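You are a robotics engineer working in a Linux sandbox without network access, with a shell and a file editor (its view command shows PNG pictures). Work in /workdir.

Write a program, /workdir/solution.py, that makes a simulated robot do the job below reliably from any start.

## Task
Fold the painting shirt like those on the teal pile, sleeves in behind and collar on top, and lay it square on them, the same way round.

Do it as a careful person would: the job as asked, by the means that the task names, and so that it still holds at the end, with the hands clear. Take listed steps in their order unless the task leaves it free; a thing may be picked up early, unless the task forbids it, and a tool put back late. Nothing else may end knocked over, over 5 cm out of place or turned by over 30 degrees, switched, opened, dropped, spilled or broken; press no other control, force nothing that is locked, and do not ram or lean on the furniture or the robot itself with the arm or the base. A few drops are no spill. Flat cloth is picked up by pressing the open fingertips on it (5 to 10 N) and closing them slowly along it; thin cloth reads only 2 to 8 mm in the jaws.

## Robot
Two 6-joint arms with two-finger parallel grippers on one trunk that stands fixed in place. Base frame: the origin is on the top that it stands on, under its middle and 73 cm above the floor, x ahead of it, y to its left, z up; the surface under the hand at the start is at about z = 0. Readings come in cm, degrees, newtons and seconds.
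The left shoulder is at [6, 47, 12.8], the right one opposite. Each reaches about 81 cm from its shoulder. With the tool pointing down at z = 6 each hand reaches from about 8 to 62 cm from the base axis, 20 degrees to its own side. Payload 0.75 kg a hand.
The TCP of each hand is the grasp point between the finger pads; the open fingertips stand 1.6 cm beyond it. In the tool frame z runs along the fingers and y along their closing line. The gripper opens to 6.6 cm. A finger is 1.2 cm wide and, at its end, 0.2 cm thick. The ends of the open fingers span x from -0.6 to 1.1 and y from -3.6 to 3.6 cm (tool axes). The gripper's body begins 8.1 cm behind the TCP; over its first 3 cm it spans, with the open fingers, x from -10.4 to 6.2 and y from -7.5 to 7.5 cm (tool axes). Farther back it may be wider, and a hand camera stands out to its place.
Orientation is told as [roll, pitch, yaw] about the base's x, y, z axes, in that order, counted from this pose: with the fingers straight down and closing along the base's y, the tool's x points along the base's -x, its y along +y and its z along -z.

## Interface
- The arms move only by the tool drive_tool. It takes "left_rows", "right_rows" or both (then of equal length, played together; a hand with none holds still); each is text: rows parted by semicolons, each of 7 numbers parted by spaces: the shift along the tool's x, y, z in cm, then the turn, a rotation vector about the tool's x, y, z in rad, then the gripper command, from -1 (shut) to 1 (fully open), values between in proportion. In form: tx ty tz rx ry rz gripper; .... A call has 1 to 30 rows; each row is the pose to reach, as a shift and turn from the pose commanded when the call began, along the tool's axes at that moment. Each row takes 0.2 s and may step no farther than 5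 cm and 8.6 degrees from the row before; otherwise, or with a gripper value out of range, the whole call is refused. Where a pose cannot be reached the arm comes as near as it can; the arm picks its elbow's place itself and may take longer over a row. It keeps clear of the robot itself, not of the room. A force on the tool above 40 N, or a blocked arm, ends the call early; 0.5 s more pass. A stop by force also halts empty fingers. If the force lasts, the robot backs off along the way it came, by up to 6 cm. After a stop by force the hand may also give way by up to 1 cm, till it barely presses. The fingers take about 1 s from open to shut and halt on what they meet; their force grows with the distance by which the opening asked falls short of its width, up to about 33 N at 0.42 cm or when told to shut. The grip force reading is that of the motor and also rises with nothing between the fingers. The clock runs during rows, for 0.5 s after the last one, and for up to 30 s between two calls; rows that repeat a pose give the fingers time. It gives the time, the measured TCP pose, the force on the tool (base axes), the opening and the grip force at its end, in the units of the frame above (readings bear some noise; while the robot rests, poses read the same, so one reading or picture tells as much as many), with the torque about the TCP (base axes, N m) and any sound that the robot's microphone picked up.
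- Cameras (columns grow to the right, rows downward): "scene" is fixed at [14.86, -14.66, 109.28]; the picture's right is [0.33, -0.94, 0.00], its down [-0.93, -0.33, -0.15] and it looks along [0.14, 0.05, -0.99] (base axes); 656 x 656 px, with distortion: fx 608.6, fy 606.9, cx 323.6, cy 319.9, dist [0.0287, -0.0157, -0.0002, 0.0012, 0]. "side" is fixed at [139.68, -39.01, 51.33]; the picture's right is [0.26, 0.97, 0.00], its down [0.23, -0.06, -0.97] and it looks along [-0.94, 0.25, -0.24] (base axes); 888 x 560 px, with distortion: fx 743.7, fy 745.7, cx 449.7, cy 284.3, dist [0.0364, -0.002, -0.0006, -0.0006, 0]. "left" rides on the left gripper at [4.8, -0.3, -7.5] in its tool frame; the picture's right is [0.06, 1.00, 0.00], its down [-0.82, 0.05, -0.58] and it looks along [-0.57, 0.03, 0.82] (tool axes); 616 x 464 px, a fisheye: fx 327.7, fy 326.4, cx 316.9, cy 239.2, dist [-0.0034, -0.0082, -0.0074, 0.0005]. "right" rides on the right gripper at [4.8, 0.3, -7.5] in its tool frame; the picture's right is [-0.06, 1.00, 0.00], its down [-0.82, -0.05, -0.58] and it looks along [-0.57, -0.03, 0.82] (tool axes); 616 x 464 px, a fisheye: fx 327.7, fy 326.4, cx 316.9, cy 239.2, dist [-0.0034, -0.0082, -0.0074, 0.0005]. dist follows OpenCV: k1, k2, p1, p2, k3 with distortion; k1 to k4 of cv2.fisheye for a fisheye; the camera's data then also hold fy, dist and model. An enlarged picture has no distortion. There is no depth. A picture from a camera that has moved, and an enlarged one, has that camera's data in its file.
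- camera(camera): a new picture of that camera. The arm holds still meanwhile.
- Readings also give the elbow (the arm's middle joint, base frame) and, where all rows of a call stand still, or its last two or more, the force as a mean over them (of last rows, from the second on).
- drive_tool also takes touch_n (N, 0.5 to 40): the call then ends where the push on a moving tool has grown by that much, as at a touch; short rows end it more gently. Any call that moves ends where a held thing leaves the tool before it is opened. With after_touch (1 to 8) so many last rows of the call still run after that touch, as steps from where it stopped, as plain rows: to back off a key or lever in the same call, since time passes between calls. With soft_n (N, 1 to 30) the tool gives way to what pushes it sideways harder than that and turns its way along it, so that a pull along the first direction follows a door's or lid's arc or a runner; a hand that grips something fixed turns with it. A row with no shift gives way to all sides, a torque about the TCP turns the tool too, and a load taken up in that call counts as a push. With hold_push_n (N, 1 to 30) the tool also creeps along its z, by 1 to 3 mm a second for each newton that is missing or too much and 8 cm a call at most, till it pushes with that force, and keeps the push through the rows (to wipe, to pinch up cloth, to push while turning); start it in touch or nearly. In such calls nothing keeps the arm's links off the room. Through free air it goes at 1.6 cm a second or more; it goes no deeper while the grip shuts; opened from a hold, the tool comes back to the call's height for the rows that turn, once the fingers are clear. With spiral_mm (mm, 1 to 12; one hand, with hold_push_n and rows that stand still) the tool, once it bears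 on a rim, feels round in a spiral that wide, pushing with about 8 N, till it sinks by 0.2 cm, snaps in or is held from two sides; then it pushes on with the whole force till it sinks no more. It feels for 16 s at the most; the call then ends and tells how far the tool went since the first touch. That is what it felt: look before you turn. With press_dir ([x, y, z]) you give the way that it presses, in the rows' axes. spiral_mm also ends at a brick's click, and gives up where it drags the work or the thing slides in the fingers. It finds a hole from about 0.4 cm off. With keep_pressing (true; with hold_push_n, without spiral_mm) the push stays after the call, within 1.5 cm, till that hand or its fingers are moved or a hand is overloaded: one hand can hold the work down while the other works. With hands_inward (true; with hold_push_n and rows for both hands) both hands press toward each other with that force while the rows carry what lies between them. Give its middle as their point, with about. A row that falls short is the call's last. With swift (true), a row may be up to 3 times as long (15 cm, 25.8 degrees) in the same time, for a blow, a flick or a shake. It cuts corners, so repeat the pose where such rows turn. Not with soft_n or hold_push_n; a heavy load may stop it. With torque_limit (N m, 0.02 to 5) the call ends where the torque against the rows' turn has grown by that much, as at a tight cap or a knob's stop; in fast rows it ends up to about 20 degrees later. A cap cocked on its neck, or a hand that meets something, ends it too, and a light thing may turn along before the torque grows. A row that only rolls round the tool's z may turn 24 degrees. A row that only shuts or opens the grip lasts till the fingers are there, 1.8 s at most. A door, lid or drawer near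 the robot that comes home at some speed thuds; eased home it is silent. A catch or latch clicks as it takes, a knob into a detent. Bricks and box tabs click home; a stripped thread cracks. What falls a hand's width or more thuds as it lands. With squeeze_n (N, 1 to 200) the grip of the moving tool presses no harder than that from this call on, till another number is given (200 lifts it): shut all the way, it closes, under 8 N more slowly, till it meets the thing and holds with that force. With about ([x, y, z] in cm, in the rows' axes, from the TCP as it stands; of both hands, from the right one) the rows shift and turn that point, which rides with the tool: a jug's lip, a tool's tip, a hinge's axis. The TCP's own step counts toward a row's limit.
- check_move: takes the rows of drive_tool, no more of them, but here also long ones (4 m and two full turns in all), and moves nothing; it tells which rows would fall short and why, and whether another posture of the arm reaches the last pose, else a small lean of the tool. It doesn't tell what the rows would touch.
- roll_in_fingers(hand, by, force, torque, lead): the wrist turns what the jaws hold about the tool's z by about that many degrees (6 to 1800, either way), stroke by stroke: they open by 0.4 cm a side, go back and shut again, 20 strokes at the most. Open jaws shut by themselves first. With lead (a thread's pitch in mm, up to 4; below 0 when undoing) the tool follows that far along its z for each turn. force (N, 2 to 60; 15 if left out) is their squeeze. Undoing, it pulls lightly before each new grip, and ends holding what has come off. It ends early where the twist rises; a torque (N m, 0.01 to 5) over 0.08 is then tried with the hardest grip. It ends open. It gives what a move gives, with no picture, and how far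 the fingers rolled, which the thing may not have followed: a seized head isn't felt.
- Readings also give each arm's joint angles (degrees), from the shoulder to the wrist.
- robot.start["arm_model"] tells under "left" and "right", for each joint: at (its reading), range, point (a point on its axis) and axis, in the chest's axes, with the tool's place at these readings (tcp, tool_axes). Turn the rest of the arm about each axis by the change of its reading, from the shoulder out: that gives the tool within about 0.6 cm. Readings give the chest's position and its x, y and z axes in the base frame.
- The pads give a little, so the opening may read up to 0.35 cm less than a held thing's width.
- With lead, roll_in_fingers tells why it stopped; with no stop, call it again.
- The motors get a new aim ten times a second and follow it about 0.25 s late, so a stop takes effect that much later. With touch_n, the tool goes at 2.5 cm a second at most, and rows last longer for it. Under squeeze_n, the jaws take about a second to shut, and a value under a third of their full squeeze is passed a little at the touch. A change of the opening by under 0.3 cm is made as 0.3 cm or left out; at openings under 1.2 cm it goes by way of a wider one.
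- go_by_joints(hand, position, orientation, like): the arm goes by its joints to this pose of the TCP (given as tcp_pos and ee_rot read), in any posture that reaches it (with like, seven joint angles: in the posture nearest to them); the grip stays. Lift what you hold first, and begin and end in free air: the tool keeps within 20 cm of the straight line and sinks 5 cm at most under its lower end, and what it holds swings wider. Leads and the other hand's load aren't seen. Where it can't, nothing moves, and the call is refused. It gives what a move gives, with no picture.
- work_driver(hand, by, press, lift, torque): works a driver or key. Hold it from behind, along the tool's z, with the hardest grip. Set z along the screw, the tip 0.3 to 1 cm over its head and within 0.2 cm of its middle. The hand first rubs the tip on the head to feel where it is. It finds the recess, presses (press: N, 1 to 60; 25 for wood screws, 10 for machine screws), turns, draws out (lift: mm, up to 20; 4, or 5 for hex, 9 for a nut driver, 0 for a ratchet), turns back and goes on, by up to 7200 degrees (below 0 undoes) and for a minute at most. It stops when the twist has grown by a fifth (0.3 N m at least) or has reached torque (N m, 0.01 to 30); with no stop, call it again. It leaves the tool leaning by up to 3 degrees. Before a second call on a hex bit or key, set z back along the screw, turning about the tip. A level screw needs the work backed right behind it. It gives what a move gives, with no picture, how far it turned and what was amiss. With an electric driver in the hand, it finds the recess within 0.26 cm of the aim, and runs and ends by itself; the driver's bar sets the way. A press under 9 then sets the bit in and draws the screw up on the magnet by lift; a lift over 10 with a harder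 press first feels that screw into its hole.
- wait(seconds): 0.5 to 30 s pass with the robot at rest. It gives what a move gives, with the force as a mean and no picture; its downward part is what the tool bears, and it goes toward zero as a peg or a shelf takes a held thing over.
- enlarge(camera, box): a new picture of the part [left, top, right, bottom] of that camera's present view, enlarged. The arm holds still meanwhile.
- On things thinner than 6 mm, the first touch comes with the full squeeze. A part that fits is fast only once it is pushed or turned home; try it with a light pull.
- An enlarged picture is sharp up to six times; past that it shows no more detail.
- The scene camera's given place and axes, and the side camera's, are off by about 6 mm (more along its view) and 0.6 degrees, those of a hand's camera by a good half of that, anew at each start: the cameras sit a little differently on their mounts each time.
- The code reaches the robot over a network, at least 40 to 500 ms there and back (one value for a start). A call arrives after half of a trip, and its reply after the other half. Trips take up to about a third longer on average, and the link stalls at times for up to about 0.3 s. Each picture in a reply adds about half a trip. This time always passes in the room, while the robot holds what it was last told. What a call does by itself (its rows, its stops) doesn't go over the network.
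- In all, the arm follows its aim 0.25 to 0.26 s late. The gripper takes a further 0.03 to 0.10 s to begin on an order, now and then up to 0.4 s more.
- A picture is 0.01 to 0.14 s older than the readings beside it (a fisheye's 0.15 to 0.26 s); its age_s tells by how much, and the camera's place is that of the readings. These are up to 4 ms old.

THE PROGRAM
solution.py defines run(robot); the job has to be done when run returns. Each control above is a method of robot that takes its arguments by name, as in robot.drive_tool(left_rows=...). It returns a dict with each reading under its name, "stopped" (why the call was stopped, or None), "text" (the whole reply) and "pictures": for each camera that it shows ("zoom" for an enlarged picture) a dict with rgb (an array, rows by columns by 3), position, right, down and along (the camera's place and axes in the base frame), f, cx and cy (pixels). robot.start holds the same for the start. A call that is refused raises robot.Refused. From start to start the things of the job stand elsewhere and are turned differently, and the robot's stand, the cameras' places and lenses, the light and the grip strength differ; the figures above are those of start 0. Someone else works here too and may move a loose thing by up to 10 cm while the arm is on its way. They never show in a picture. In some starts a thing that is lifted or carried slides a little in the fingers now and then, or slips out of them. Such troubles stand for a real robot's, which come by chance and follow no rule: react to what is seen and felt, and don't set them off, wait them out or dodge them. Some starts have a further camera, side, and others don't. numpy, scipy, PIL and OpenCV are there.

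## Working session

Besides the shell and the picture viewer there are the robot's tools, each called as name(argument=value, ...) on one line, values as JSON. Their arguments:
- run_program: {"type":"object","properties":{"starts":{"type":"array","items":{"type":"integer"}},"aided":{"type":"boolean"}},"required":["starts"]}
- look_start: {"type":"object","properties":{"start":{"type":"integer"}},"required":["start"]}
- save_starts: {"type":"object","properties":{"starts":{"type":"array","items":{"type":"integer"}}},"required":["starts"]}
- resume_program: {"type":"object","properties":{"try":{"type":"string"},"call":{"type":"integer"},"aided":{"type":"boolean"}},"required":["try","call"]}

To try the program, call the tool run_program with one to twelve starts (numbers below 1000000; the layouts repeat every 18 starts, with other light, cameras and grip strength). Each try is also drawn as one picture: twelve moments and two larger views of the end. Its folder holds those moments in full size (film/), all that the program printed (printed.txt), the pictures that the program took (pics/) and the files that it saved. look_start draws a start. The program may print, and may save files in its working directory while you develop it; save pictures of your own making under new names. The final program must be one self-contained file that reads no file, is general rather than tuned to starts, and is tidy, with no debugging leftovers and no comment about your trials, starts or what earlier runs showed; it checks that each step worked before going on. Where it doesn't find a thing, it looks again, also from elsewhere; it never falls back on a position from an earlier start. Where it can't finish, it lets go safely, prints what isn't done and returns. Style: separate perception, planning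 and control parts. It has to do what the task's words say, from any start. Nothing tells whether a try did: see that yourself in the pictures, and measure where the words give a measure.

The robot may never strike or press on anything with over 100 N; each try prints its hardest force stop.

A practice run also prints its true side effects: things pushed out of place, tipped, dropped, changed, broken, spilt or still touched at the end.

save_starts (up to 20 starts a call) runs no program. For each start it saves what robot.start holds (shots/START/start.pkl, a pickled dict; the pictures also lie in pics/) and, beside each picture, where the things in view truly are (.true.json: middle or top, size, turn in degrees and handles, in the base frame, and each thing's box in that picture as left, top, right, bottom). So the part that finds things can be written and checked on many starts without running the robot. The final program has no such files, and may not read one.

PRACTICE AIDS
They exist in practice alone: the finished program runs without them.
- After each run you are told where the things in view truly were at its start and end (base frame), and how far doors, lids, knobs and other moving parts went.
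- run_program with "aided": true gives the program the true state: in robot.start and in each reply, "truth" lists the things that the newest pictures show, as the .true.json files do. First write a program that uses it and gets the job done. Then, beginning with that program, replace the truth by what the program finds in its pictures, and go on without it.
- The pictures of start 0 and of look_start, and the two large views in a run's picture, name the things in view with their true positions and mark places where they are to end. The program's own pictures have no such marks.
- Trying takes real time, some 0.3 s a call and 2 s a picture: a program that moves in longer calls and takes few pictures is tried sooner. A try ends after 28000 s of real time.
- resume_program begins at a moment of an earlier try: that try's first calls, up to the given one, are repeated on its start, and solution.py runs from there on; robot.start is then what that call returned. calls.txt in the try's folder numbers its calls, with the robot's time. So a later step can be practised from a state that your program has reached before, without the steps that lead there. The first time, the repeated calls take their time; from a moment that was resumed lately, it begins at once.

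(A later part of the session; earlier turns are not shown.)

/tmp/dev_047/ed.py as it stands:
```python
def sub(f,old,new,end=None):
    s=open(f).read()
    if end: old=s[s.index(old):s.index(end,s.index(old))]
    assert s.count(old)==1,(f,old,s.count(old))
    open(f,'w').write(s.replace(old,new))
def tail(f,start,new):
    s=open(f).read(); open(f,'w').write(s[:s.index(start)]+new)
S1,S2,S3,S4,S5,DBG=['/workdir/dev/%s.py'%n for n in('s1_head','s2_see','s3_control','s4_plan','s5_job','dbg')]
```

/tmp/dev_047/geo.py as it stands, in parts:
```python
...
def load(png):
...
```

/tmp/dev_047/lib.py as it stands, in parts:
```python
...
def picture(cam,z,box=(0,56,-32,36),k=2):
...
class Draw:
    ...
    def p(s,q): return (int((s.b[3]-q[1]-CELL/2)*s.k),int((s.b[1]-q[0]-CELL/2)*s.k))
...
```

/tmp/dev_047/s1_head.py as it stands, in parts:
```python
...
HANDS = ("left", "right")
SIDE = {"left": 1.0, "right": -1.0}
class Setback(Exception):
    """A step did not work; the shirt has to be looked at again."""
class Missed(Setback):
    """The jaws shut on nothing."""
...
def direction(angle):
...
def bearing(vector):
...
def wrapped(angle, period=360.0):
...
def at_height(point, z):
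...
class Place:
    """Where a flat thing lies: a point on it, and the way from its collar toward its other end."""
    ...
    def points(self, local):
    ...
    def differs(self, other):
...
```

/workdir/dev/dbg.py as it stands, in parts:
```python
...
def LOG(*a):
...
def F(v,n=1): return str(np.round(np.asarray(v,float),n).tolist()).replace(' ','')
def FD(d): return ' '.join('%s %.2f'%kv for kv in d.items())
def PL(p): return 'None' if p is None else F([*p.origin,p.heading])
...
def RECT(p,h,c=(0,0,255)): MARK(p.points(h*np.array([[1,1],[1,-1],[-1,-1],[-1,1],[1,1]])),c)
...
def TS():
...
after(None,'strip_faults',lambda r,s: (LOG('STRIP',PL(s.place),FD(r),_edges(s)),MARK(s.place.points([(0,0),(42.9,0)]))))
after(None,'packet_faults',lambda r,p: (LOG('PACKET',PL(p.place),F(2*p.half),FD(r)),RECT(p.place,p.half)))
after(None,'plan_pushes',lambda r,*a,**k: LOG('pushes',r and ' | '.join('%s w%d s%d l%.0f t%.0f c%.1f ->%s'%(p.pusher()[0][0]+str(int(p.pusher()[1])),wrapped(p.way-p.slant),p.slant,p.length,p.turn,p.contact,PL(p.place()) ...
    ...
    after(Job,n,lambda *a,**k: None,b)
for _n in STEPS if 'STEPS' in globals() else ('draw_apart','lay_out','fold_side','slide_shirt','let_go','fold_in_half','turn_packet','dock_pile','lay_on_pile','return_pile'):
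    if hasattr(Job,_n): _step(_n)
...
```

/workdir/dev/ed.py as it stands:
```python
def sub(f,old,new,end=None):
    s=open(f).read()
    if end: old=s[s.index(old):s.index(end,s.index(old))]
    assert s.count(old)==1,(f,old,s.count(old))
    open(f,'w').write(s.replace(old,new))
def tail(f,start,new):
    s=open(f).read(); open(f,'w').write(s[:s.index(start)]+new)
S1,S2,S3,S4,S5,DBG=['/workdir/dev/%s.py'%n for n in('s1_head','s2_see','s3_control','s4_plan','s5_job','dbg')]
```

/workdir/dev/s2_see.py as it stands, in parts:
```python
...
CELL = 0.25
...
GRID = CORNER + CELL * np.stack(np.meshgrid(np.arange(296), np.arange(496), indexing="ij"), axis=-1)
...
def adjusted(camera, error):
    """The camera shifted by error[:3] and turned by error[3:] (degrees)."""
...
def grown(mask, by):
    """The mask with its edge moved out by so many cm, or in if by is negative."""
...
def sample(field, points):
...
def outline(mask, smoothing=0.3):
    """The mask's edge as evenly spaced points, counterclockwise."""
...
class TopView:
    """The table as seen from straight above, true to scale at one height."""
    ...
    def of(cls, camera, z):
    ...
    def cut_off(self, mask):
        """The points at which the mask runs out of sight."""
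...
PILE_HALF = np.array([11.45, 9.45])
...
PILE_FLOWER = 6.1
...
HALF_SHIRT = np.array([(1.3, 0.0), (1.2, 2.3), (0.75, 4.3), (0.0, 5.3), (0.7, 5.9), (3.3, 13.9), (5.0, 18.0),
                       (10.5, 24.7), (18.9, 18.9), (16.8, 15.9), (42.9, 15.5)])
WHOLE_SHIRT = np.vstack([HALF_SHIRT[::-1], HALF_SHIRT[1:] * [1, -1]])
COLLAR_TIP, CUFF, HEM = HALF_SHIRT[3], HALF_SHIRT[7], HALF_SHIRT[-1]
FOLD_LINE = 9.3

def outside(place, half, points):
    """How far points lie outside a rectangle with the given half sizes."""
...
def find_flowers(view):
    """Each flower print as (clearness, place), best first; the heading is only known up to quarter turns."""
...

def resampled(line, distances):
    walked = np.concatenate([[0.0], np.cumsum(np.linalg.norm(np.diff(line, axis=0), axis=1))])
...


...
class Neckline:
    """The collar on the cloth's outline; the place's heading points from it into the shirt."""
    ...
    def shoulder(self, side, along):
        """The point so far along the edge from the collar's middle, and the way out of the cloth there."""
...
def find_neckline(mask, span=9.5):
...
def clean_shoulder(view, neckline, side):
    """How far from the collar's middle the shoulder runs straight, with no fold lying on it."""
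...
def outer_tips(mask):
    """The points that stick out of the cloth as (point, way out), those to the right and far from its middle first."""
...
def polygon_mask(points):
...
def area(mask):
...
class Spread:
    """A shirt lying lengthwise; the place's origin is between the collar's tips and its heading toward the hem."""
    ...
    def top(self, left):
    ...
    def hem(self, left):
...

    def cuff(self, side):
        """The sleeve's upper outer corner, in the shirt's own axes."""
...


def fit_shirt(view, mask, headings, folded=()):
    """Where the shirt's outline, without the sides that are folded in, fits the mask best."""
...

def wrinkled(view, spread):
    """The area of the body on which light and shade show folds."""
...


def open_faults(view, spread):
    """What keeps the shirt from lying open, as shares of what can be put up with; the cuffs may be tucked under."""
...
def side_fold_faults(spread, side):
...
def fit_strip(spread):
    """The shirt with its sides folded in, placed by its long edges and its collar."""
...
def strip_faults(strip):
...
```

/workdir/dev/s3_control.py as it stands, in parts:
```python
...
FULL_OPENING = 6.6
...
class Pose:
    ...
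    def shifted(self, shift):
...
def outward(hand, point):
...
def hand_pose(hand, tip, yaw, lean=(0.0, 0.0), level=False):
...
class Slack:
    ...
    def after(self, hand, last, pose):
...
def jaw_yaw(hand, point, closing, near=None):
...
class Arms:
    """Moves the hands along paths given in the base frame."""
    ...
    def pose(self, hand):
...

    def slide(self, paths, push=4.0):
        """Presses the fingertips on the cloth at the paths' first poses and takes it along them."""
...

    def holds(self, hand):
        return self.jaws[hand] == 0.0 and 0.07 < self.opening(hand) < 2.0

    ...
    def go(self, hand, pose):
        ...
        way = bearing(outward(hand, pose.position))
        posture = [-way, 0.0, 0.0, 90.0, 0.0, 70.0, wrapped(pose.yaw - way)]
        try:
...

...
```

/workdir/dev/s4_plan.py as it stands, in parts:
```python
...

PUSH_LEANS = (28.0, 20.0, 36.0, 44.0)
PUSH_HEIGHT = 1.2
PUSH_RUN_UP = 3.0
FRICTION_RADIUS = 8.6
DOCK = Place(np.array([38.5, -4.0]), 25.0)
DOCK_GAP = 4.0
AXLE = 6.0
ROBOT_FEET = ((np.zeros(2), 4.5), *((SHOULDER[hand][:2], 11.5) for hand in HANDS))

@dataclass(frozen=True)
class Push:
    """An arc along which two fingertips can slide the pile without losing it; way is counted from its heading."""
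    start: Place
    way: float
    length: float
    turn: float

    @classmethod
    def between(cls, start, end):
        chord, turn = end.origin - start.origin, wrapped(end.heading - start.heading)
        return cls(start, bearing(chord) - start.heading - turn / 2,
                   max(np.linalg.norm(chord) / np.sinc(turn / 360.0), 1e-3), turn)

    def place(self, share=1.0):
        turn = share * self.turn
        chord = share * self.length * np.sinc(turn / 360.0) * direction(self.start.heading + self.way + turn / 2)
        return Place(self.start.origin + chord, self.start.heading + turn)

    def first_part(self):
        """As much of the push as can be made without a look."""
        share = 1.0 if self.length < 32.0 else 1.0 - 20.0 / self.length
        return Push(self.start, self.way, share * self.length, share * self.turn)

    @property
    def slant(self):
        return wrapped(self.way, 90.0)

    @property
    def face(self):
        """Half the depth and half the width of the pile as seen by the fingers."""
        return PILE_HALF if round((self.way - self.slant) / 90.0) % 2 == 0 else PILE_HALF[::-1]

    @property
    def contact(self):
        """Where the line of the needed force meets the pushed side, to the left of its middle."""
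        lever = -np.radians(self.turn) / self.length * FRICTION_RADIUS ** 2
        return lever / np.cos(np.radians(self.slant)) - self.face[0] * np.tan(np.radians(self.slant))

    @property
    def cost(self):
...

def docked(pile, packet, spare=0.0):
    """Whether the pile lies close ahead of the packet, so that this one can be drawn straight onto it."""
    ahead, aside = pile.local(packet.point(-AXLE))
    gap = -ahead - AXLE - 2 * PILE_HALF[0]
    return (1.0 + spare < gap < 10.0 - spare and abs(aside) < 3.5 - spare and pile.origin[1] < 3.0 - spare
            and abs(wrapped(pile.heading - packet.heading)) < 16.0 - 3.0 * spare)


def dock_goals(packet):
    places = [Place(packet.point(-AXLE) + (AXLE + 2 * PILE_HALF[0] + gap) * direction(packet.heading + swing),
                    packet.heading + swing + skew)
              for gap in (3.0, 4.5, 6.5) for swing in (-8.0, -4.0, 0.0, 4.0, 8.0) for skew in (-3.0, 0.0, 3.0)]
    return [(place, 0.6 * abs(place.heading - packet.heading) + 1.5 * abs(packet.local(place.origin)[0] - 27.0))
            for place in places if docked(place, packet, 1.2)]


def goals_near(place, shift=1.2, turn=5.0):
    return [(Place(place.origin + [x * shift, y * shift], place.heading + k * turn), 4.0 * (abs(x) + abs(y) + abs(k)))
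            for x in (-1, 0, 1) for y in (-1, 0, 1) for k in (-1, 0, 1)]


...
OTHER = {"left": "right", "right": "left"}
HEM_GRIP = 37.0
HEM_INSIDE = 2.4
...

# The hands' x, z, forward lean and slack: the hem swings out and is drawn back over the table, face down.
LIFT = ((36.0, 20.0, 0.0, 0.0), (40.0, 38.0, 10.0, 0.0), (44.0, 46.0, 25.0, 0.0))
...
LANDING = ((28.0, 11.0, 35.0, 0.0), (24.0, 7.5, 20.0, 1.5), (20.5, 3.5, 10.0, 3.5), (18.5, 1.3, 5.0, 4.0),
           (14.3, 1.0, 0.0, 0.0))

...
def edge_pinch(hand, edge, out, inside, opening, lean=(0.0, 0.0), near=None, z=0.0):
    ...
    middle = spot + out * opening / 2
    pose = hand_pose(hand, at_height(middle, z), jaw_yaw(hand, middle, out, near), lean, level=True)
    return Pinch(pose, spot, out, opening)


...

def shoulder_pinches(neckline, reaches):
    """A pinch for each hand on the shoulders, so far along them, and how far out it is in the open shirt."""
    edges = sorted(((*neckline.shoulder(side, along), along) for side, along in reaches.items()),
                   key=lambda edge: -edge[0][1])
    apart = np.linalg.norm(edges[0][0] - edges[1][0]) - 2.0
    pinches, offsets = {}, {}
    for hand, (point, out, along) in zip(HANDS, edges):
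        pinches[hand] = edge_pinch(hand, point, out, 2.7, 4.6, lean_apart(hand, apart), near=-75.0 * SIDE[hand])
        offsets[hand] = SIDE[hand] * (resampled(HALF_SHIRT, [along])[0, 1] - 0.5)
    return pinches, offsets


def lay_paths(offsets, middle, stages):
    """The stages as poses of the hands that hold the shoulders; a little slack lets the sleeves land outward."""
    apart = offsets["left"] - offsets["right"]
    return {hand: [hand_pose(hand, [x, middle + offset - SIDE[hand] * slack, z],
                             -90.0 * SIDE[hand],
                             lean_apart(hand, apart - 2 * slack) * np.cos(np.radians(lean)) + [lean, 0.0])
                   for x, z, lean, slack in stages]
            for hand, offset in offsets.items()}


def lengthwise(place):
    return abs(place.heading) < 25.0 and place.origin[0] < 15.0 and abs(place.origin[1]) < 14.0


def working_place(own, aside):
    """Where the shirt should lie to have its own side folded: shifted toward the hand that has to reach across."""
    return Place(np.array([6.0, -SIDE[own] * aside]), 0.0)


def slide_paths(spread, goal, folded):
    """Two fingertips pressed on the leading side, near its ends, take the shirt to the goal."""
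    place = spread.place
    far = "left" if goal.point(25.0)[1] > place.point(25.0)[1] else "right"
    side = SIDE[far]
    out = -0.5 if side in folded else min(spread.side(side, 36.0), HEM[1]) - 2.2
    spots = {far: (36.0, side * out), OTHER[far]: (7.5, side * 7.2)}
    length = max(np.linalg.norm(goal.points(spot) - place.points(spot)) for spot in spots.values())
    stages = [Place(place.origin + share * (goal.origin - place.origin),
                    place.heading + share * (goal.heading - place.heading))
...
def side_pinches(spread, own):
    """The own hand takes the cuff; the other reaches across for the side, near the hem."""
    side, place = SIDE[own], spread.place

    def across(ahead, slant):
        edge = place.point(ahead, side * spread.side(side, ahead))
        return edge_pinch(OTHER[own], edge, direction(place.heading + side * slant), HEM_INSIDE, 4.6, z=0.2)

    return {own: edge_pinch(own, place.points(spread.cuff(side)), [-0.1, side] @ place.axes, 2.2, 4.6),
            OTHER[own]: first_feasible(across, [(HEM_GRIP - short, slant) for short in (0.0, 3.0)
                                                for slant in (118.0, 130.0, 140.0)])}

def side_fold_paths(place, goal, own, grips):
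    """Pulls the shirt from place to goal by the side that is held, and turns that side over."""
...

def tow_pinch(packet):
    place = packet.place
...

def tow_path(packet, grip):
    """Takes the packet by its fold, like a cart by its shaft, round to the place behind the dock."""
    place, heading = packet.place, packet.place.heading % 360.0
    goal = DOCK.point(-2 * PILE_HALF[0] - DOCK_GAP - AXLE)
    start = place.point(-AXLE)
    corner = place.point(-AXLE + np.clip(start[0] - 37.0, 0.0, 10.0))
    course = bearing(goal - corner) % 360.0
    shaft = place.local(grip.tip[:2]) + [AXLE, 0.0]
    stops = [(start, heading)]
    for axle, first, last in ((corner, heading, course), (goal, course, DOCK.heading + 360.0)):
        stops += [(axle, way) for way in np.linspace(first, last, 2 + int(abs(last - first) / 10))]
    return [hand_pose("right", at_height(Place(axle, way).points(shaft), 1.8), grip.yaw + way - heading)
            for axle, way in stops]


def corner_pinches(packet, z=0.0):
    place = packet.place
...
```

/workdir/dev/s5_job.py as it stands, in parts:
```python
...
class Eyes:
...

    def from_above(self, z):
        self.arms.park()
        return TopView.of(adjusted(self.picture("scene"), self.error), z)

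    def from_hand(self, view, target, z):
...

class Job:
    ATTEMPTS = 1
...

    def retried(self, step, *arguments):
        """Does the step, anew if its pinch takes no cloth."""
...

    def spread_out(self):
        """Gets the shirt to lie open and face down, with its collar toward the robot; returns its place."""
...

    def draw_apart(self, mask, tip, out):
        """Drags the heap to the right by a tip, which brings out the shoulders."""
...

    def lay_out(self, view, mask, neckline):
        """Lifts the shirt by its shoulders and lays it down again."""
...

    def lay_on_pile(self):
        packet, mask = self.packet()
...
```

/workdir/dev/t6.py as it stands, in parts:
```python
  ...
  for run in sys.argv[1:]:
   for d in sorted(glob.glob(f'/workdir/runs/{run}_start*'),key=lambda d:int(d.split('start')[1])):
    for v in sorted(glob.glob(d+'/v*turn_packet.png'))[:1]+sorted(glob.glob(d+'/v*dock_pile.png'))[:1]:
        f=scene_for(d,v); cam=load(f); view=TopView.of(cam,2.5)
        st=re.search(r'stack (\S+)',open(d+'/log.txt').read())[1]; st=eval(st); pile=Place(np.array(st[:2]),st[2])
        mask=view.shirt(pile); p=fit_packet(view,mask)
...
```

View /workdir/dev/m1.png

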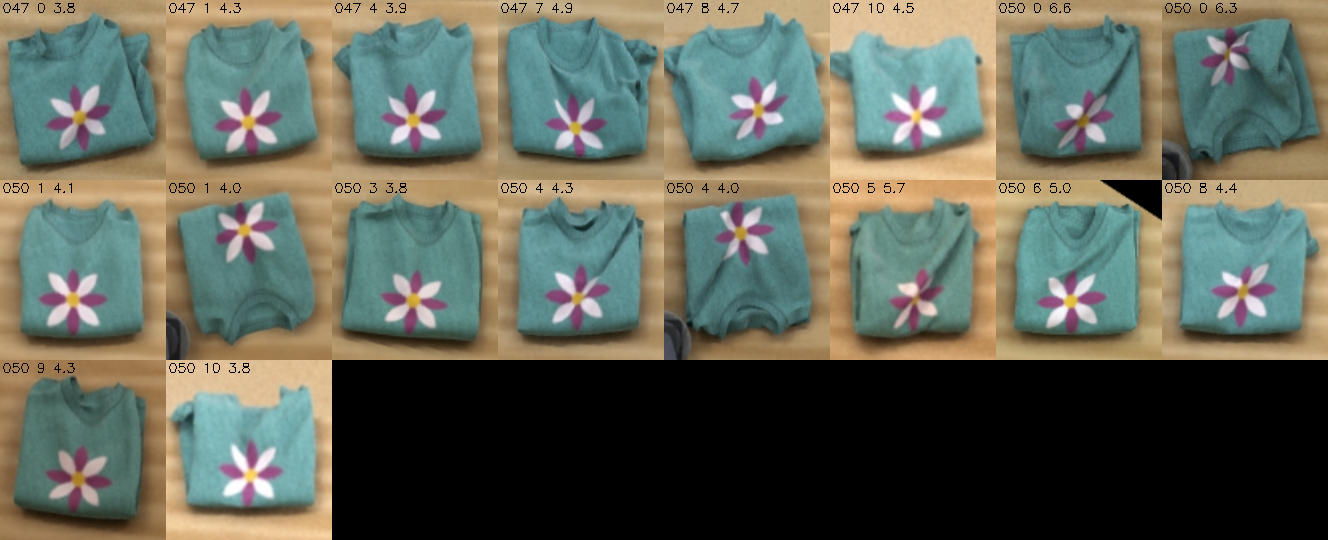

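```bash
cd /workdir && cp -r dev dev_050
cd dev && python3 - <<'E'
from ed import *
# ---------------- perception
sub(S2,'COLLAR_TIP, CUFF, HEM = HALF_SHIRT[3], HALF_SHIRT[7], HALF_SHIRT[-1]\nFOLD_LINE = 9.3','CUFF, HEM = HALF_SHIRT[7], HALF_SHIRT[-1]\nFOLD_LINE = 9.1')
sub(S2,'def resampled(line','''def pile_moved(view, pile):
    """Whether the view shows bare table where the pile was, or a stretch of cloth that is neither pile nor shirt."""
    footprint = (outside(pile, PILE_HALF - 3.0, GRID) == 0.0) & view.seen
    shirt = view.shirt(pile)
    stray = view.cloth & (outside(pile, PILE_HALF, GRID) > 3.5) & (True if shirt is None else ~grown(shirt, 1.0))
    return area(footprint & ~view.cloth) > 15.0 or area(grown(stray, -0.5)) > 20.0


def resampled(line''')
sub(S2,'''    def cuff(self, side):''','''    def shoulder(self, side):
        """How far from the collar's middle the outline follows the open shirt's shoulder."""
        for along in np.arange(9.0, 17.1, 0.5):
            ahead, out = resampled(HALF_SHIRT, [along + 0.5])[0]
            if self.top(side * out) > ahead + 0.2 * (along - 5.0):
                return along - 0.5
        return 17.0

    def cuff(self, side):''')
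sub(S2,'''def wrinkled(view''','''def find_spread(view, mask, neckline, laid):
    """The shirt, if it lies at full length; laid tells that its collar is known to be toward the robot."""
    if area(mask) > 1000.0:
        spread = fit_shirt(view, mask, (-15.0, 15.0) if laid else np.arange(0.0, 360.0, 60.0))
        if area(mask & polygon_mask(spread.place.points(WHOLE_SHIRT))) > 0.85 * area(mask):
            return spread
    if laid or neckline.misfit < 0.3:
        spread = fit_strip(Spread(neckline.place if neckline.misfit < 0.3 else
                                  Place(np.array([GRID[mask][:, 0].min(), GRID[mask][:, 1].mean()]), 0.0), mask))
        if spread.hem(0.0) > 33.0 and spread.top(0.0) < 4.0:
            return spread
    return None


def wrinkled(view''')
tail(S2,'''@dataclass
class Packet''','''@dataclass
class Box:
    """A rectangle that cloth fills, and by how much the outline departs from it."""
    place: Place
    half: np.ndarray
    sticking_out: float
    hollow: float


def fit_box(mask, guess):
    """The box, turned by about guess, that the mask fills; its rear end may be ragged."""
    edge, fits = outline(mask), []
    for heading in guess + np.arange(-20.0, 20.1, 1.0):
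        local = Place(np.zeros(2), heading).local(edge)
        low, high = np.percentile(local, [[3, 12], [88, 88]], axis=0)[:, [0, 1], [0, 1]]
        beyond = np.max(np.maximum(low - local, local - high), axis=1)
        fits.append((np.mean(np.minimum(np.abs(beyond), 1.5)), heading, low, high, beyond))
    _, heading, low, high, beyond = min(fits, key=lambda fit: fit[0])
    place = Place(Place(np.zeros(2), heading).points((low + high) / 2), wrapped(heading))
    return Box(place, (high - low) / 2 + 0.1, beyond.max(), -beyond.min())


@dataclass
class Packet:
    """The folded shirt; the place's origin is its middle and its heading points to the fold."""
    place: Place
    half: np.ndarray
    flower: np.ndarray
    faults: dict


def ridged(view, mask, box):
    """The area on top of a folded shirt, apart from its flower and collar, on which the shading shows ridges."""
    ahead, aside = np.moveaxis(box.place.local(GRID), -1, 0)
    ahead += box.half[0]
    plain = (grown(mask, -1.25) & ~grown(grown(view.petals != 0, 2.0), -1.25) & (ahead > 3.0)
             & (np.hypot(ahead / 8.5, aside / 6.8) > 1.0))
    fine, coarse = (ndimage.gaussian_filter(view.shade * plain, width / CELL)
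                    / np.maximum(ndimage.gaussian_filter(1.0 * plain, width / CELL), 1e-3) for width in (0.3, 1.5))
    return area(plain & (np.abs(fine - coarse) > 0.08))


def fit_packet(view, mask):
    """The folded shirt with its faults, as shares of what can be put up with; None if its flower isn't on top."""
    flowers = [(clearness, flower) for clearness, flower in find_flowers(view) if sample(mask, [flower.origin])[0] > 0.5]
    if not flowers:
        return None
    clearness, flower = flowers[0]
    quarters = np.round((bearing(flower.origin - GRID[mask].mean(axis=0)) - flower.heading) / 90)
    box = fit_box(mask, flower.heading + 90.0 * quarters)
    ahead, aside = box.place.local(outline(mask)).T
    tips = np.mean([ahead[side * aside > 2.0].min(initial=0.0) for side in (1, -1)])
    half = np.array([(box.half[0] - tips) / 2, box.half[1]])
    place = Place(box.place.point(box.half[0] - half[0]), box.place.heading)
    middle = place.local(flower.origin)
    return Packet(place, half, middle, {
        "length": abs(half[0] - PILE_HALF[0]) / 1.1, "width": abs(half[1] - PILE_HALF[1]) / 1.1,
        "sticking out": box.sticking_out / 1.5, "hollow": box.hollow / 3.5, "off the middle": abs(middle[1]) / 2.0,
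        "ridges": ridged(view, mask, box) / 14.0, "creased flower": 0.33 / clearness})
''')
# ---------------- control
sub(S3,"posture = [-way, 0.0, 0.0, 90.0, 0.0, 70.0, wrapped(pose.yaw - way)]","posture = [-SIDE[hand] * way, 0.0, 0.0, 90.0, 0.0, 70.0, SIDE[hand] * wrapped(pose.yaw - way)]")
sub(S3,'    def slide(self, paths','''    def slide(self, paths, jaws=1.5, push=4.0):
        """Presses the fingertips on the cloth at the paths' first poses and takes it along them."""
        self.hover({hand: path[0] for hand, path in paths.items()}, 1.2, jaws)
        self.set_jaws(paths, jaws, 6, hold_push_n=push)
        self.drive({hand: [(pose.shifted([0, 0, 1.2]), jaws) for pose in path[1:]] for hand, path in paths.items()},
                   hold_push_n=push)
        self.move({hand: self.aim[hand].shifted([0, 0, 8.0]) for hand in paths}, step=2.5)

    def feel_table(self, hand, pose):
        """The height at which the readings have the fingertips when these touch the table, or None if it isn't there."""
        self.hover({hand: pose}, 1.8 - pose.tip[2])
        self.press(hand, [(self.aim[hand], FULL_OPENING)] * 9, 3.0)
        height = self.pose(hand).tip[2]
        self.move({hand: pose.shifted([0, 0, 11.0])})
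        return height if -0.3 < height < 1.5 else None

''',end='    def holds(self')
# ---------------- planning
sub(S4,'PUSH_LEANS = (28.0, 20.0, 36.0, 44.0)\nPUSH_HEIGHT = 1.2','PUSH_LEANS = (20.0, 28.0, 12.0)\nPUSH_HEIGHT = 1.1\nPUSH_CLEARANCE = 0.5')
sub(S4,'DOCK = Place(np.array([38.5, -4.0]), 25.0)\nDOCK_GAP = 4.0\n','DOCK_FARTHEST = np.array([41.5, 4.5])\n')
sub(S4,'def docked(pile','''def docked(pile, packet, spare=0.0):
    """Whether the pile lies ahead of the packet so that this one can be pinched and drawn straight onto it."""
    gap = -PILE_HALF[0] - pile.local(packet.place.points(packet.half * [[1.0, 0.7], [1.0, -0.7]]))[:, 0].max()
    aside = pile.local(packet.place.point(-AXLE))[1]
    return (4.6 + spare < gap < 13.0 - spare and abs(aside) < 4.0 - spare and np.all(pile.origin < DOCK_FARTHEST + 1.0 - spare)
            and abs(wrapped(pile.heading - packet.place.heading)) < 16.0 - 3.0 * spare)


def dock_goals(packet):
    axle, heading = packet.place.point(-AXLE), packet.place.heading
    goals = [(Place(axle + (AXLE + packet.half[0] + gap + PILE_HALF[0]) * direction(heading + swing), heading + swing + skew),
              0.6 * abs(swing + skew) + abs(skew) + 1.5 * abs(gap - 6.5))
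             for gap in (6.0, 7.0, 8.5) for swing in np.arange(-12.0, 13.0, 4.0) for skew in (-3.0, 0.0, 3.0)]
    return [(place, cost + 3.0 * np.sum(np.maximum(place.origin - DOCK_FARTHEST + 2.5, 0.0)))
            for place, cost in goals if docked(place, packet, 1.0)]


''',end='def goals_near')
sub(S4,'HEM_GRIP = 37.0','''HEM_GRIP = 40.0
HEM_LINE = 9.4
HEM_STROKE = 1.5
HALF_FOLD_LINE = 24.4
COLLAR_SLANT = 36.0
COLLAR_INSIDE = (3.2, 2.0)
COLLAR_ARC = 0.4
COLLAR_WIDEN = 0.3
TOWED = Place(np.array([11.5, -17.5]), 31.0)
TOW_LAG = 12.0

''',end='# The hands\' x, z')
sub(S4,'(14.3, 1.0, 0.0, 0.0))','(13.3, 1.0, 0.0, 0.0))')
sub(S4,'''    pose = hand_pose(hand, at_height(middle, z), jaw_yaw(hand, middle, out, near), lean, level=True)
    return Pinch(pose, spot, out, opening)''','''    shut = hand_pose(hand, at_height(spot, z), jaw_yaw(hand, middle, out, near), lean, level=True)
    return Pinch(hand_pose(hand, at_height(middle, z), shut.yaw, shut.lean, level=True), spot, out, opening)''')
sub(S4,'def shoulder_pinches','''def shoulder_pinches(neckline, reaches):
    """A pinch for each hand on the shoulders, so far along them, and where on the open shirt's edge that is."""
    edges = sorted(((*neckline.shoulder(side, along), along) for side, along in reaches.items()),
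                   key=lambda edge: -edge[0][1])
    apart = np.linalg.norm(edges[0][0] - edges[1][0]) - 2.0
    pinches, holds = {}, {}
    for hand, (point, out, along) in zip(HANDS, edges):
        pinches[hand] = edge_pinch(hand, point, out, 2.7, 4.6, lean_apart(hand, apart), near=-75.0 * SIDE[hand])
        holds[hand] = resampled(HALF_SHIRT, [along])[0] - [4.6, 0.5]
    return pinches, holds


def lay_paths(holds, middle, stages):
    """The stages as poses of the hands that hold the shoulders; a little slack lets the sleeves land outward."""
    apart = holds["left"][1] + holds["right"][1]
    return {hand: [hand_pose(hand, [x + ahead * (z < 15.0), middle + SIDE[hand] * (out - slack), z], -90.0 * SIDE[hand],
                             lean_apart(hand, apart - 2 * slack) * np.cos(np.radians(lean)) + [lean, 0.0])
                   for x, z, lean, slack in stages]
            for hand, (ahead, out) in holds.items()}


def lengthwise(place):
    return abs(place.heading) < 25.0 and place.origin[0] < 15.0 and abs(place.origin[1]) < 14.0


def brush_paths(place):
    """Both hands stroke from the middle of the back outward, which turns out sleeves that lie on it."""
    return {hand: [hand_pose(hand, at_height(place.point(11.0, SIDE[hand] * out), 0.6), place.heading - 90.0 * SIDE[hand],
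                             [0.0, -30.0 * SIDE[hand]] @ place.axes) for out in np.arange(5.5, 22.0, 1.0)]
            for hand in HANDS}


def working_place(own, aside):
    """Where the shirt should lie to have its own side folded: shifted toward the hand that has to reach across."""
    return Place(np.array([5.8, -SIDE[own] * aside]), 0.0)


def folding_place(own):
    """Where the shirt is pulled by the side that is held; the second side's pull leaves the collar in the middle."""
    return working_place(own, 3.0) if own == "left" else Place(np.array([5.8, 0.0]), 4.0)


''',end='def slide_paths')
sub(S4,'''        return edge_pinch(OTHER[own], edge, direction(place.heading + side * slant), HEM_INSIDE, 4.6, z=0.2)
''','''        return edge_pinch(OTHER[own], edge, direction(place.heading + side * slant), 2.4, 4.6, z=0.2)
''')
sub(S4,'''    side, place = SIDE[own], spread.place

    def across''','''    side, place = SIDE[own], spread.place
    grip = min(HEM_GRIP, spread.hem(12.0 * side) - 2.4)

    def across''')
sub(S4,'[(HEM_GRIP - short, slant)','[(grip - short, slant)')
sub(S4,'def side_fold_paths','''def pull_paths(place, goal, grips):
    """Lifts what is held a little and pulls the shirt by it from place to goal."""
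    return {hand: [hand_pose(hand, at_height(where.points(place.local(grip.tip[:2])), 2.0), grip.yaw, grip.lean)
                   for where in (place, goal)] for hand, grip in grips.items()}


def side_fold_paths(place, own, grips):
    """Arcs that turn the side that is held over its fold line."""
    side, paths = SIDE[own], {}
    for hand, grip in grips.items():
        ahead, out = place.local(grip.tip[:2])
        line, rest, trail = (FOLD_LINE, 1.6, 22.0) if hand == own else (HEM_LINE, 2.0, 0.0)
        radius = side * out - line
        height = radius + 1.0 if hand != own else 0.9 * radius
        paths[hand] = [hand_pose(hand, at_height(place.point(ahead, side * (line + radius * np.cos(np.pi * share))),
                                                 height * np.sin(np.pi * share) + rest * share),
                                 grip.yaw, grip.lean + [0.0, -side * trail * share] @ place.axes)
                       for share in (0.2, 0.33, 0.5, 0.67, 0.8, 0.92, 1.0)]
    return paths


def collar_pinches(strip):
    """Pinches of the strip's two corners at the collar end, each through the body and the side that lies on it."""
    pinches = {}
    for hand in HANDS:
        side = SIDE[hand]
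        aside = side * (strip.side(side, 6.0) - COLLAR_INSIDE[1])
        spot = strip.place.point(strip.top(aside) + COLLAR_INSIDE[0], aside)
        yaw = strip.place.heading - side * (90.0 + COLLAR_SLANT)
        pinches[hand] = edge_pinch(hand, spot, direction(yaw - 90.0 * side), 0.0, 5.2, 26.0 * direction(yaw), near=yaw)
    return pinches


def half_fold_paths(strip, grips):
    """Arcs that take the collar past the hem; the jaws end as the mirror image of how they began."""
    paths = {}
    for hand, grip in grips.items():
        (ahead, out), side = strip.place.local(grip.tip[:2]), SIDE[hand]
        span, paths[hand] = 2.0 * (HALF_FOLD_LINE - ahead), []
        for share in (0.06, 0.2, 0.35, 0.5, 0.65, 0.8, 0.92, 1.0):
            tip = strip.place.point(ahead + span * share, out + side * COLLAR_WIDEN * share)
            height = 2.3 * share + COLLAR_ARC * span * max(np.sin(np.pi * share), 0.0) ** 0.8
            yaw = grip.yaw + 2.0 * COLLAR_SLANT * side * share
            paths[hand].append(hand_pose(hand, at_height(tip, height), yaw, 30.0 * direction(yaw)))
    return paths


''',end='def tow_pinch')
sub(S4,'def tow_path','''def tow_path(packet, grip):
    """Takes the packet by its fold, like a cart by its shaft, round to the place behind the dock."""
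    place, heading = packet.place, packet.place.heading % 360.0
    start = place.point(-AXLE)
    corner = place.point(-AXLE + np.clip(start[0] - 31.0, 0.0, 16.0))
    course = bearing(TOWED.origin - corner) % 360.0
    shaft = place.local(grip.tip[:2]) + [AXLE, 0.0]
    stops = [(start, heading)]
    for axle, first, last in ((corner, heading, course), (TOWED.origin, course, TOWED.heading + TOW_LAG + 360.0)):
        stops += [(axle, way) for way in np.linspace(first, last, 2 + int(abs(last - first) / 10))]
    return [hand_pose("right", at_height(Place(axle, way).points(shaft), 1.8), grip.yaw + way - heading)
            for axle, way in stops]


''',end='def corner_pinches')
# ---------------- job
sub(S5,'''    def from_above(self, z):
        self.arms.park()
        return TopView.of(adjusted(self.picture("scene"), self.error), z)
''','''    def glance(self, z):
        return TopView.of(adjusted(self.picture("scene"), self.error), z)

    def from_above(self, z):
        self.arms.park()
        return self.glance(z)
''')
sub(S5,'class Job:','''def check(faults, what):
    name, share = worst(faults)
    if share > 1.0:
        raise Setback(f"{what}: {name}")


class Job:
    ATTEMPTS = 4
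    SPREADING_MOVES = 12

    def __init__(self, robot):
        self.arms = Arms(robot)
        self.eyes = Eyes(robot, self.arms)
        self.pile = None
        self.pile_home = None

    def run(self):
        self.arms.park()
        self.eyes.calibrate()
        self.pile = self.eyes.stack()
        if self.pile is None:
            raise Setback("the pile is nowhere to be seen")
        for _ in range(self.ATTEMPTS):
            try:
                self.fold()
                break
            except Setback as setback:
                print(f"Folding anew: {setback}")
                self.let_go()
        self.retried(self.turn_packet)
        self.dock_pile()
        self.retried(self.lay_on_pile)
        self.return_pile()

    def fold(self):
        place = self.spread_out()
        place = self.retried(self.fold_side, place, "left", ())
        place = self.retried(self.fold_side, place, "right", (1,))
        self.retried(self.fold_in_half, place)
        packet, _ = self.packet()
        check({**packet.faults, "length": abs(packet.half[0] - packet.flower[0] - PILE_HALF[0] + PILE_FLOWER) / 2.0},
              "the packet isn't neat")

''',end='    def retried(self')
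sub(S5,'    def spread_out(self)','''    def look(self, z=0.5):
        """A view and the shirt's mask in it; the pile is sought anew if it isn't where it was."""
        view, mask = self.eyes.shirt(self.pile, z)
        if pile_moved(view, self.pile):
            self.pile = self.eyes.stack(self.pile) or self.pile
            view, mask = self.eyes.shirt(self.pile, z)
        return view, mask

    def spread_out(self):
        """Gets the shirt to lie open and face down, with its collar toward the robot; returns its place."""
        laid, tried = False, set()
        for _ in range(self.SPREADING_MOVES):
            view, mask = self.look()
            neckline = find_neckline(mask)
            spread = find_spread(view, mask, neckline, laid)
            reaches = {side: clean_shoulder(view, neckline, side) for side in (1, -1)}
            if spread is not None:
                if lengthwise(spread.place) and worst(open_faults(view, spread))[1] < 1.0:
                    return spread.place
                if neckline.misfit > 0.28:
                    neckline = Neckline(spread.place, 0.0, neckline.edge)
                reaches = {side: spread.shoulder(side) for side in (1, -1)}
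            try:
                if spread is not None and lengthwise(spread.place) and self.free_sleeves(spread, reaches, tried):
                    continue
                laid, tried = False, set()
                if neckline.misfit < 0.3:
                    self.lay_out(mask, neckline, reaches)
                    laid = True
                else:
                    self.draw_apart(mask, *outer_tips(mask)[0])
            except Setback as setback:
                print(f"Spreading anew: {setback}")
                self.let_go()
        raise Setback("the shirt doesn't lie open")

    def free_sleeves(self, spread, reaches, tried):
        """Tries the next remedy for sleeves that lie on or under the body; returns whether there was one to try."""
        short = sorted((side for side in (1, -1) if reaches[side] < 14.5), key=reaches.get)
        remedies = [side for side in short if side not in tried]
        if short and "brush" not in tried and (len(short) == 2 or not remedies):
            tried.add("brush")
            self.brush(spread)
        elif remedies:
            tried.add(remedies[0])
            self.slide_shirt(spread, Place(np.array([7.0, -9.0 * remedies[0]]), 0.0), ())
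        else:
            return False
        return True

    def brush(self, spread):
        self.arms.slide(brush_paths(spread.place), jaws=5.0)

''',end='    def draw_apart')
sub(S5,'    def lay_out(self','''    def lay_out(self, mask, neckline, reaches):
        """Lifts the shirt by its shoulders and lays it down again."""
        pinches, holds = shoulder_pinches(neckline, reaches)
        grips = self.pinch(pinches, mask, least=0.205)
        corners = self.pile.points(PILE_HALF * [[-1, -1], [0, -1]])
        middle = np.clip(corners[:, 1].min() - 29.0, -3.0, 0.0)
        self.arms.follow({hand: [hand_pose(hand, at_height(grips[hand].tip, 8.0), grips[hand].yaw, grips[hand].lean)]
                          + path for hand, path in lay_paths(holds, middle, LIFT).items()})
        self.arms.check_grips(HANDS)
        self.arms.follow(lay_paths(holds, middle, SWING + LANDING), step=3.0)
        self.arms.release({hand: [-3.0, 2.4 * SIDE[hand]] for hand in HANDS}, opening=2.6)

    def locate(self, heading, folded):
        spread = fit_shirt(*self.look(), (heading - 12.0, heading + 12.0), folded)
        for side in folded:
            check(side_fold_faults(spread, side), "the first side isn't folded well")
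        return spread

    def slide_shirt(self, spread, goal, folded):
        self.arms.slide(slide_paths(spread, goal, folded))

    def held_place(self, goal, folded):
        """Where the shirt has got to in a pull; it trails the hands by the slack that its sleeve had."""
        view = self.eyes.glance(0.5)
        mask = view.cloth & polygon_mask(goal.points([(-5.0, -30.0), (-5.0, 30.0), (50.0, 22.0), (50.0, -22.0)]))
        place = fit_shirt(view, mask & (outside(self.pile, PILE_HALF, GRID) > 2.2), (goal.heading,), folded).place
        return place if np.all(np.less(place.differs(goal), (7.0, 12.0))) else goal

    def fold_side(self, place, own, folded):
        """Folds the own hand's side in, given which sides are folded already; returns the shirt's new place."""
        spread, start, goal = self.locate(place.heading, folded), working_place(own, 9.0), folding_place(own)
        for _ in range(2):
            if max(np.linalg.norm(spread.place.point(ahead) - start.point(ahead)) for ahead in (0.0, HEM_GRIP)) > 3.0:
                self.slide_shirt(spread, start, folded)
                spread = self.locate(start.heading, folded)
        grips = self.pinch(side_pinches(spread, own), spread.mask, 0.5)
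        paths = pull_paths(spread.place, goal, grips)
        self.arms.follow(paths, step=2.0)
        if not all(map(self.arms.holds, HANDS)):
            raise Missed("the side has slipped out of the jaws")
        place = self.held_place(goal, folded)
        self.arms.arrive(side_fold_paths(place, own, {hand: path[-1] for hand, path in paths.items()}), step=2.5)
        self.arms.check_grips(HANDS)
        self.arms.release({own: [0.0, -2.0 * SIDE[own]] @ place.axes,
                           OTHER[own]: [0.0, -HEM_STROKE * SIDE[own]] @ place.axes})
        return place

    def fold_in_half(self, place):
        strip = fit_strip(Spread(place, self.look()[1]))
        check(strip_faults(strip), "the sides aren't folded well")
        grips = self.pinch(collar_pinches(strip), strip.mask, least=0.28)
        self.arms.arrive(half_fold_paths(strip, grips), step=2.5)
        self.arms.check_grips(HANDS)
        self.arms.release({hand: 3.0 * direction(strip.place.heading + 0.7 * COLLAR_SLANT * SIDE[hand]) for hand in HANDS})

    def packet(self):
        view, mask = self.look(1.5)
        packet = fit_packet(view, mask)
        if packet is None:
            raise Setback("the flower isn't on top")
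        return packet, mask

    def turn_packet(self):
        packet, mask = self.packet()
        grip = self.pinch({"right": tow_pinch(packet)}, mask, 1.5, 0.25)["right"]
        self.arms.arrive({"right": tow_path(packet, grip)}, step=2.5)
        self.arms.check_grips(["right"])
        self.arms.release_edge(["right"], direction(TOWED.heading + TOW_LAG))

    def push(self, push):
        """Pushes the lowest shirt of the pile, with the fingertips just clear of the table."""
        hand, path = push.path()
        table = self.arms.feel_table(hand, path[0])
        if table is not None:
            path = [pose.shifted([0, 0, table + PUSH_CLEARANCE - PUSH_HEIGHT]) for pose in path]
        self.arms.hover({hand: path[0]}, 0.0)
        self.arms.follow({hand: path[1:]}, step=1.2)
        self.arms.move({hand: path[-1].shifted([0, 0, 11.0])})

    def slide_pile(self, goals, arrived, find, cloth=()):
        """Pushes the pile till it has arrived; find tells where it is, given where it should be."""
        bounds = np.maximum([DOCK_FARTHEST[0], 42.0], self.pile_home.origin + 1.5)
        for _ in range(9):
            if arrived(self.pile):
                return
            pushes = plan_pushes(self.pile, goals, bounds, cloth)
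            if pushes is None:
                raise Setback("there is no way to slide the pile")
            push = pushes[0].first_part()
            try:
                self.push(push)
                self.pile = find(push.place()) or push.place()
            except Setback as setback:
                print(f"Pushing anew: {setback}")
                self.let_go()
                self.pile = find(push.place(0.5)) or self.pile
        raise Setback("the pile doesn't go where it is pushed")

    def dock_pile(self):
        packet, mask = self.packet()
        self.pile = self.pile_home = self.eyes.stack(self.pile) or self.pile
        self.slide_pile(dock_goals(packet), lambda pile: docked(pile, packet), self.eyes.stack, outline(mask)[::4])

''',end='    def lay_on_pile')
sub(DBG,"after(None,'packet_faults',lambda r,p: (LOG('PACKET',PL(p.place),F(2*p.half),FD(r)),RECT(p.place,p.half)))","after(None,'fit_packet',lambda p,v,m: p and (LOG('PACKET',PL(p.place),F(2*p.half),'flower',F(p.flower),FD(p.faults)),RECT(p.place,p.half,(255,0,255))))\nafter(Arms,'feel_table',lambda r,s,h,p: LOG('  table',h,r and round(r,2),F(s.pose(h).tip),F(p.lean,0)))\nafter(None,'pile_moved',lambda r,v,p: r and LOG('PILE MOVED?'))\nafter(None,'find_spread',lambda r,*a: r and LOG('SPREAD',PL(r.place),r.shoulder(1),r.shoulder(-1)))\nafter(Job,'held_place',lambda r,s,g,f: LOG('HELD',PL(r),'goal',PL(g),TS()))\n_print=print\ndef print(*a): LOG('PRINT',*a); _print(*a)")
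sub(DBG,"('draw_apart','lay_out',","('spread_out','brush','draw_apart','lay_out',")
E
cat > t7.py <<'E'
from lib import *
from t6 import scene_for
import re,os
tiles=[]
for run in sys.argv[1:]:
  for d in sorted(glob.glob(f'/workdir/runs/{run}_start*'),key=lambda d:int(d.split('start')[1])):
    st=eval(re.search(r'stack (\S+)',open(d+'/log.txt').read())[1]); pile=Place(np.array(st[:2]),st[2])
    for v in sorted(glob.glob(d+'/v*lay_out.png'))[:3]+sorted(glob.glob(d+'/v*fold_in_half.png'))[:1]:
        f=scene_for(d,v); cam=load(f); view=TopView.of(cam,0.5); mask=view.shirt(pile)
        if len(view.cut_off(mask))>40: continue
        nk=find_neckline(mask); sp=find_spread(view,mask,nk,True)
        s='None' if sp is None else '%.1f %.1f'%(sp.shoulder(1),sp.shoulder(-1))
        print(d[-11:],os.path.basename(v),'moved' if pile_moved(view,pile) else '','neck %.2f'%nk.misfit,'clean',clean_shoulder(view,nk,1),clean_shoulder(view,nk,-1),'open',s,sp and ' '.join('%.1f'%x for x in open_faults(view,sp).values()))
        D=Draw(picture(cam,0.5),(0,54,-28,28),0.8)
        if sp: D.line(sp.place.points(WHOLE_SHIRT),(0,200,255))
        cv2.putText(D.im,d.split('start')[1]+' '+s,(2,12),0,.45,(0,0,0),1); tiles.append(D.im)
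while len(tiles)%8: tiles.append(0*tiles[0])
cv2.imwrite('m1.png',np.vstack([np.hstack(tiles[i:i+8]) for i in range(0,len(tiles),8)]))
E
python3 t7.py 050
```

```text
/050_start0 v047_lay_out.png  neck 0.15 clean 17.0 17.0 open 17.0 17.0 0.0 0.5 1.4 0.0
/050_start0 v065_lay_out.png  neck 0.16 clean 17.0 14.5 open 17.0 17.0 0.0 0.4 0.3 0.0
/050_start0 v122_fold_in_half.png  neck 0.19 clean 9.5 9.5 open 9.0 9.0 35.1 2.2 5.8 0.0
/050_start1 v047_lay_out.png  neck 0.20 clean 17.0 12.5 open 8.5 8.5 4.9 0.2 4.3 0.2
/050_start1 v066_lay_out.png  neck 0.16 clean 17.0 17.0 open 17.0 17.0 0.0 0.7 0.2 0.0
/050_start1 v123_fold_in_half.png  neck 0.19 clean 7.5 7.5 open 9.5 8.5 39.1 2.3 5.7 0.0
/050_start2 v047_lay_out.png  neck 0.16 clean 17.0 9.5 open 8.5 12.0 5.1 1.0 1.5 0.0
/050_start2 v066_lay_out.png  neck 0.22 clean 17.0 9.5 open 8.5 14.5 3.4 1.2 2.4 0.0
/050_start2 v085_lay_out.png  neck 0.17 clean 17.0 11.0 open 8.5 11.0 1.7 1.2 0.4 0.0
/050_start3 v064_lay_out.png  neck 0.20 clean 17.0 16.0 open 17.0 14.0 3.2 0.7 3.0 0.0
/050_start3 v082_lay_out.png  neck 0.17 clean 17.0 17.0 open 17.0 17.0 0.0 0.5 0.2 0.0
/050_start3 v139_fold_in_half.png  neck 0.19 clean 7.5 7.5 open 8.5 9.5 30.3 2.1 6.9 0.0
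/050_start4 v047_lay_out.png  neck 0.20 clean 16.5 10.5 open 17.0 13.5 2.9 1.2 2.9 0.0
/050_start4 v066_lay_out.png  neck 0.25 clean 17.0 16.5 open 17.0 16.5 0.1 0.9 2.3 0.0
/050_start4 v085_lay_out.png  neck 0.19 clean 17.0 17.0 open 17.0 17.0 0.0 0.5 0.8 0.0
/050_start4 v142_fold_in_half.png  neck 0.19 clean 7.5 7.5 open 9.0 9.0 35.9 2.3 6.0 0.0
/050_start5 v047_lay_out.png  neck 0.23 clean 17.0 17.0 open 17.0 17.0 0.1 0.3 1.8 0.0
/050_start5 v065_lay_out.png  neck 0.20 clean 17.0 17.0 open 17.0 17.0 0.0 0.3 0.2 0.0
/050_start5 v122_fold_in_half.png  neck 0.24 clean 7.5 7.5 open 9.5 8.5 35.1 2.2 5.6 0.0
/050_start6 v163_fold_in_half.png  neck 0.16 clean 7.5 7.5 open 9.5 9.5 37.6 2.2 7.0 0.0
/050_start7 v197_fold_in_half.png  neck 0.16 clean 7.5 7.5 open 11.0 11.5 31.7 1.9 7.3 0.0
/050_start8 v046_lay_out.png  neck 0.18 clean 17.0 14.0 open 17.0 9.0 0.2 0.1 3.8 0.0
/050_start8 v065_lay_out.png  neck 0.20 clean 17.0 10.5 open 17.0 8.5 0.1 0.4 0.4 0.0
/050_start8 v127_fold_in_half.png  neck 0.21 clean 7.5 7.5 open 9.5 8.5 35.1 2.2 5.0 0.0
/050_start9 v047_lay_out.png  neck 0.27 clean 17.0 15.5 open 17.0 17.0 0.2 0.6 6.6 0.0
/050_start9 v066_lay_out.png  neck 0.18 clean 17.0 17.0 open 17.0 17.0 0.1 0.5 0.4 0.0
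/050_start9 v123_fold_in_half.png  neck 0.26 clean 7.5 7.5 open 8.5 9.5 36.3 2.2 6.3 0.0
050_start10 v058_lay_out.png  neck 0.21 clean 17.0 12.0 open 8.5 8.5 7.5 0.5 5.3 0.1
050_start10 v077_lay_out.png  neck 0.13 clean 17.0 16.0 open 17.0 17.0 0.0 0.6 0.2 0.0
050_start10 v134_fold_in_half.png  neck 0.15 clean 10.5 9.0 open 10.0 10.0 30.9 2.2 4.6 0.0
050_start11 v047_lay_out.png  neck 0.43 clean 12.0 15.0 open 8.5 16.0 5.7 0.8 6.0 0.0
```

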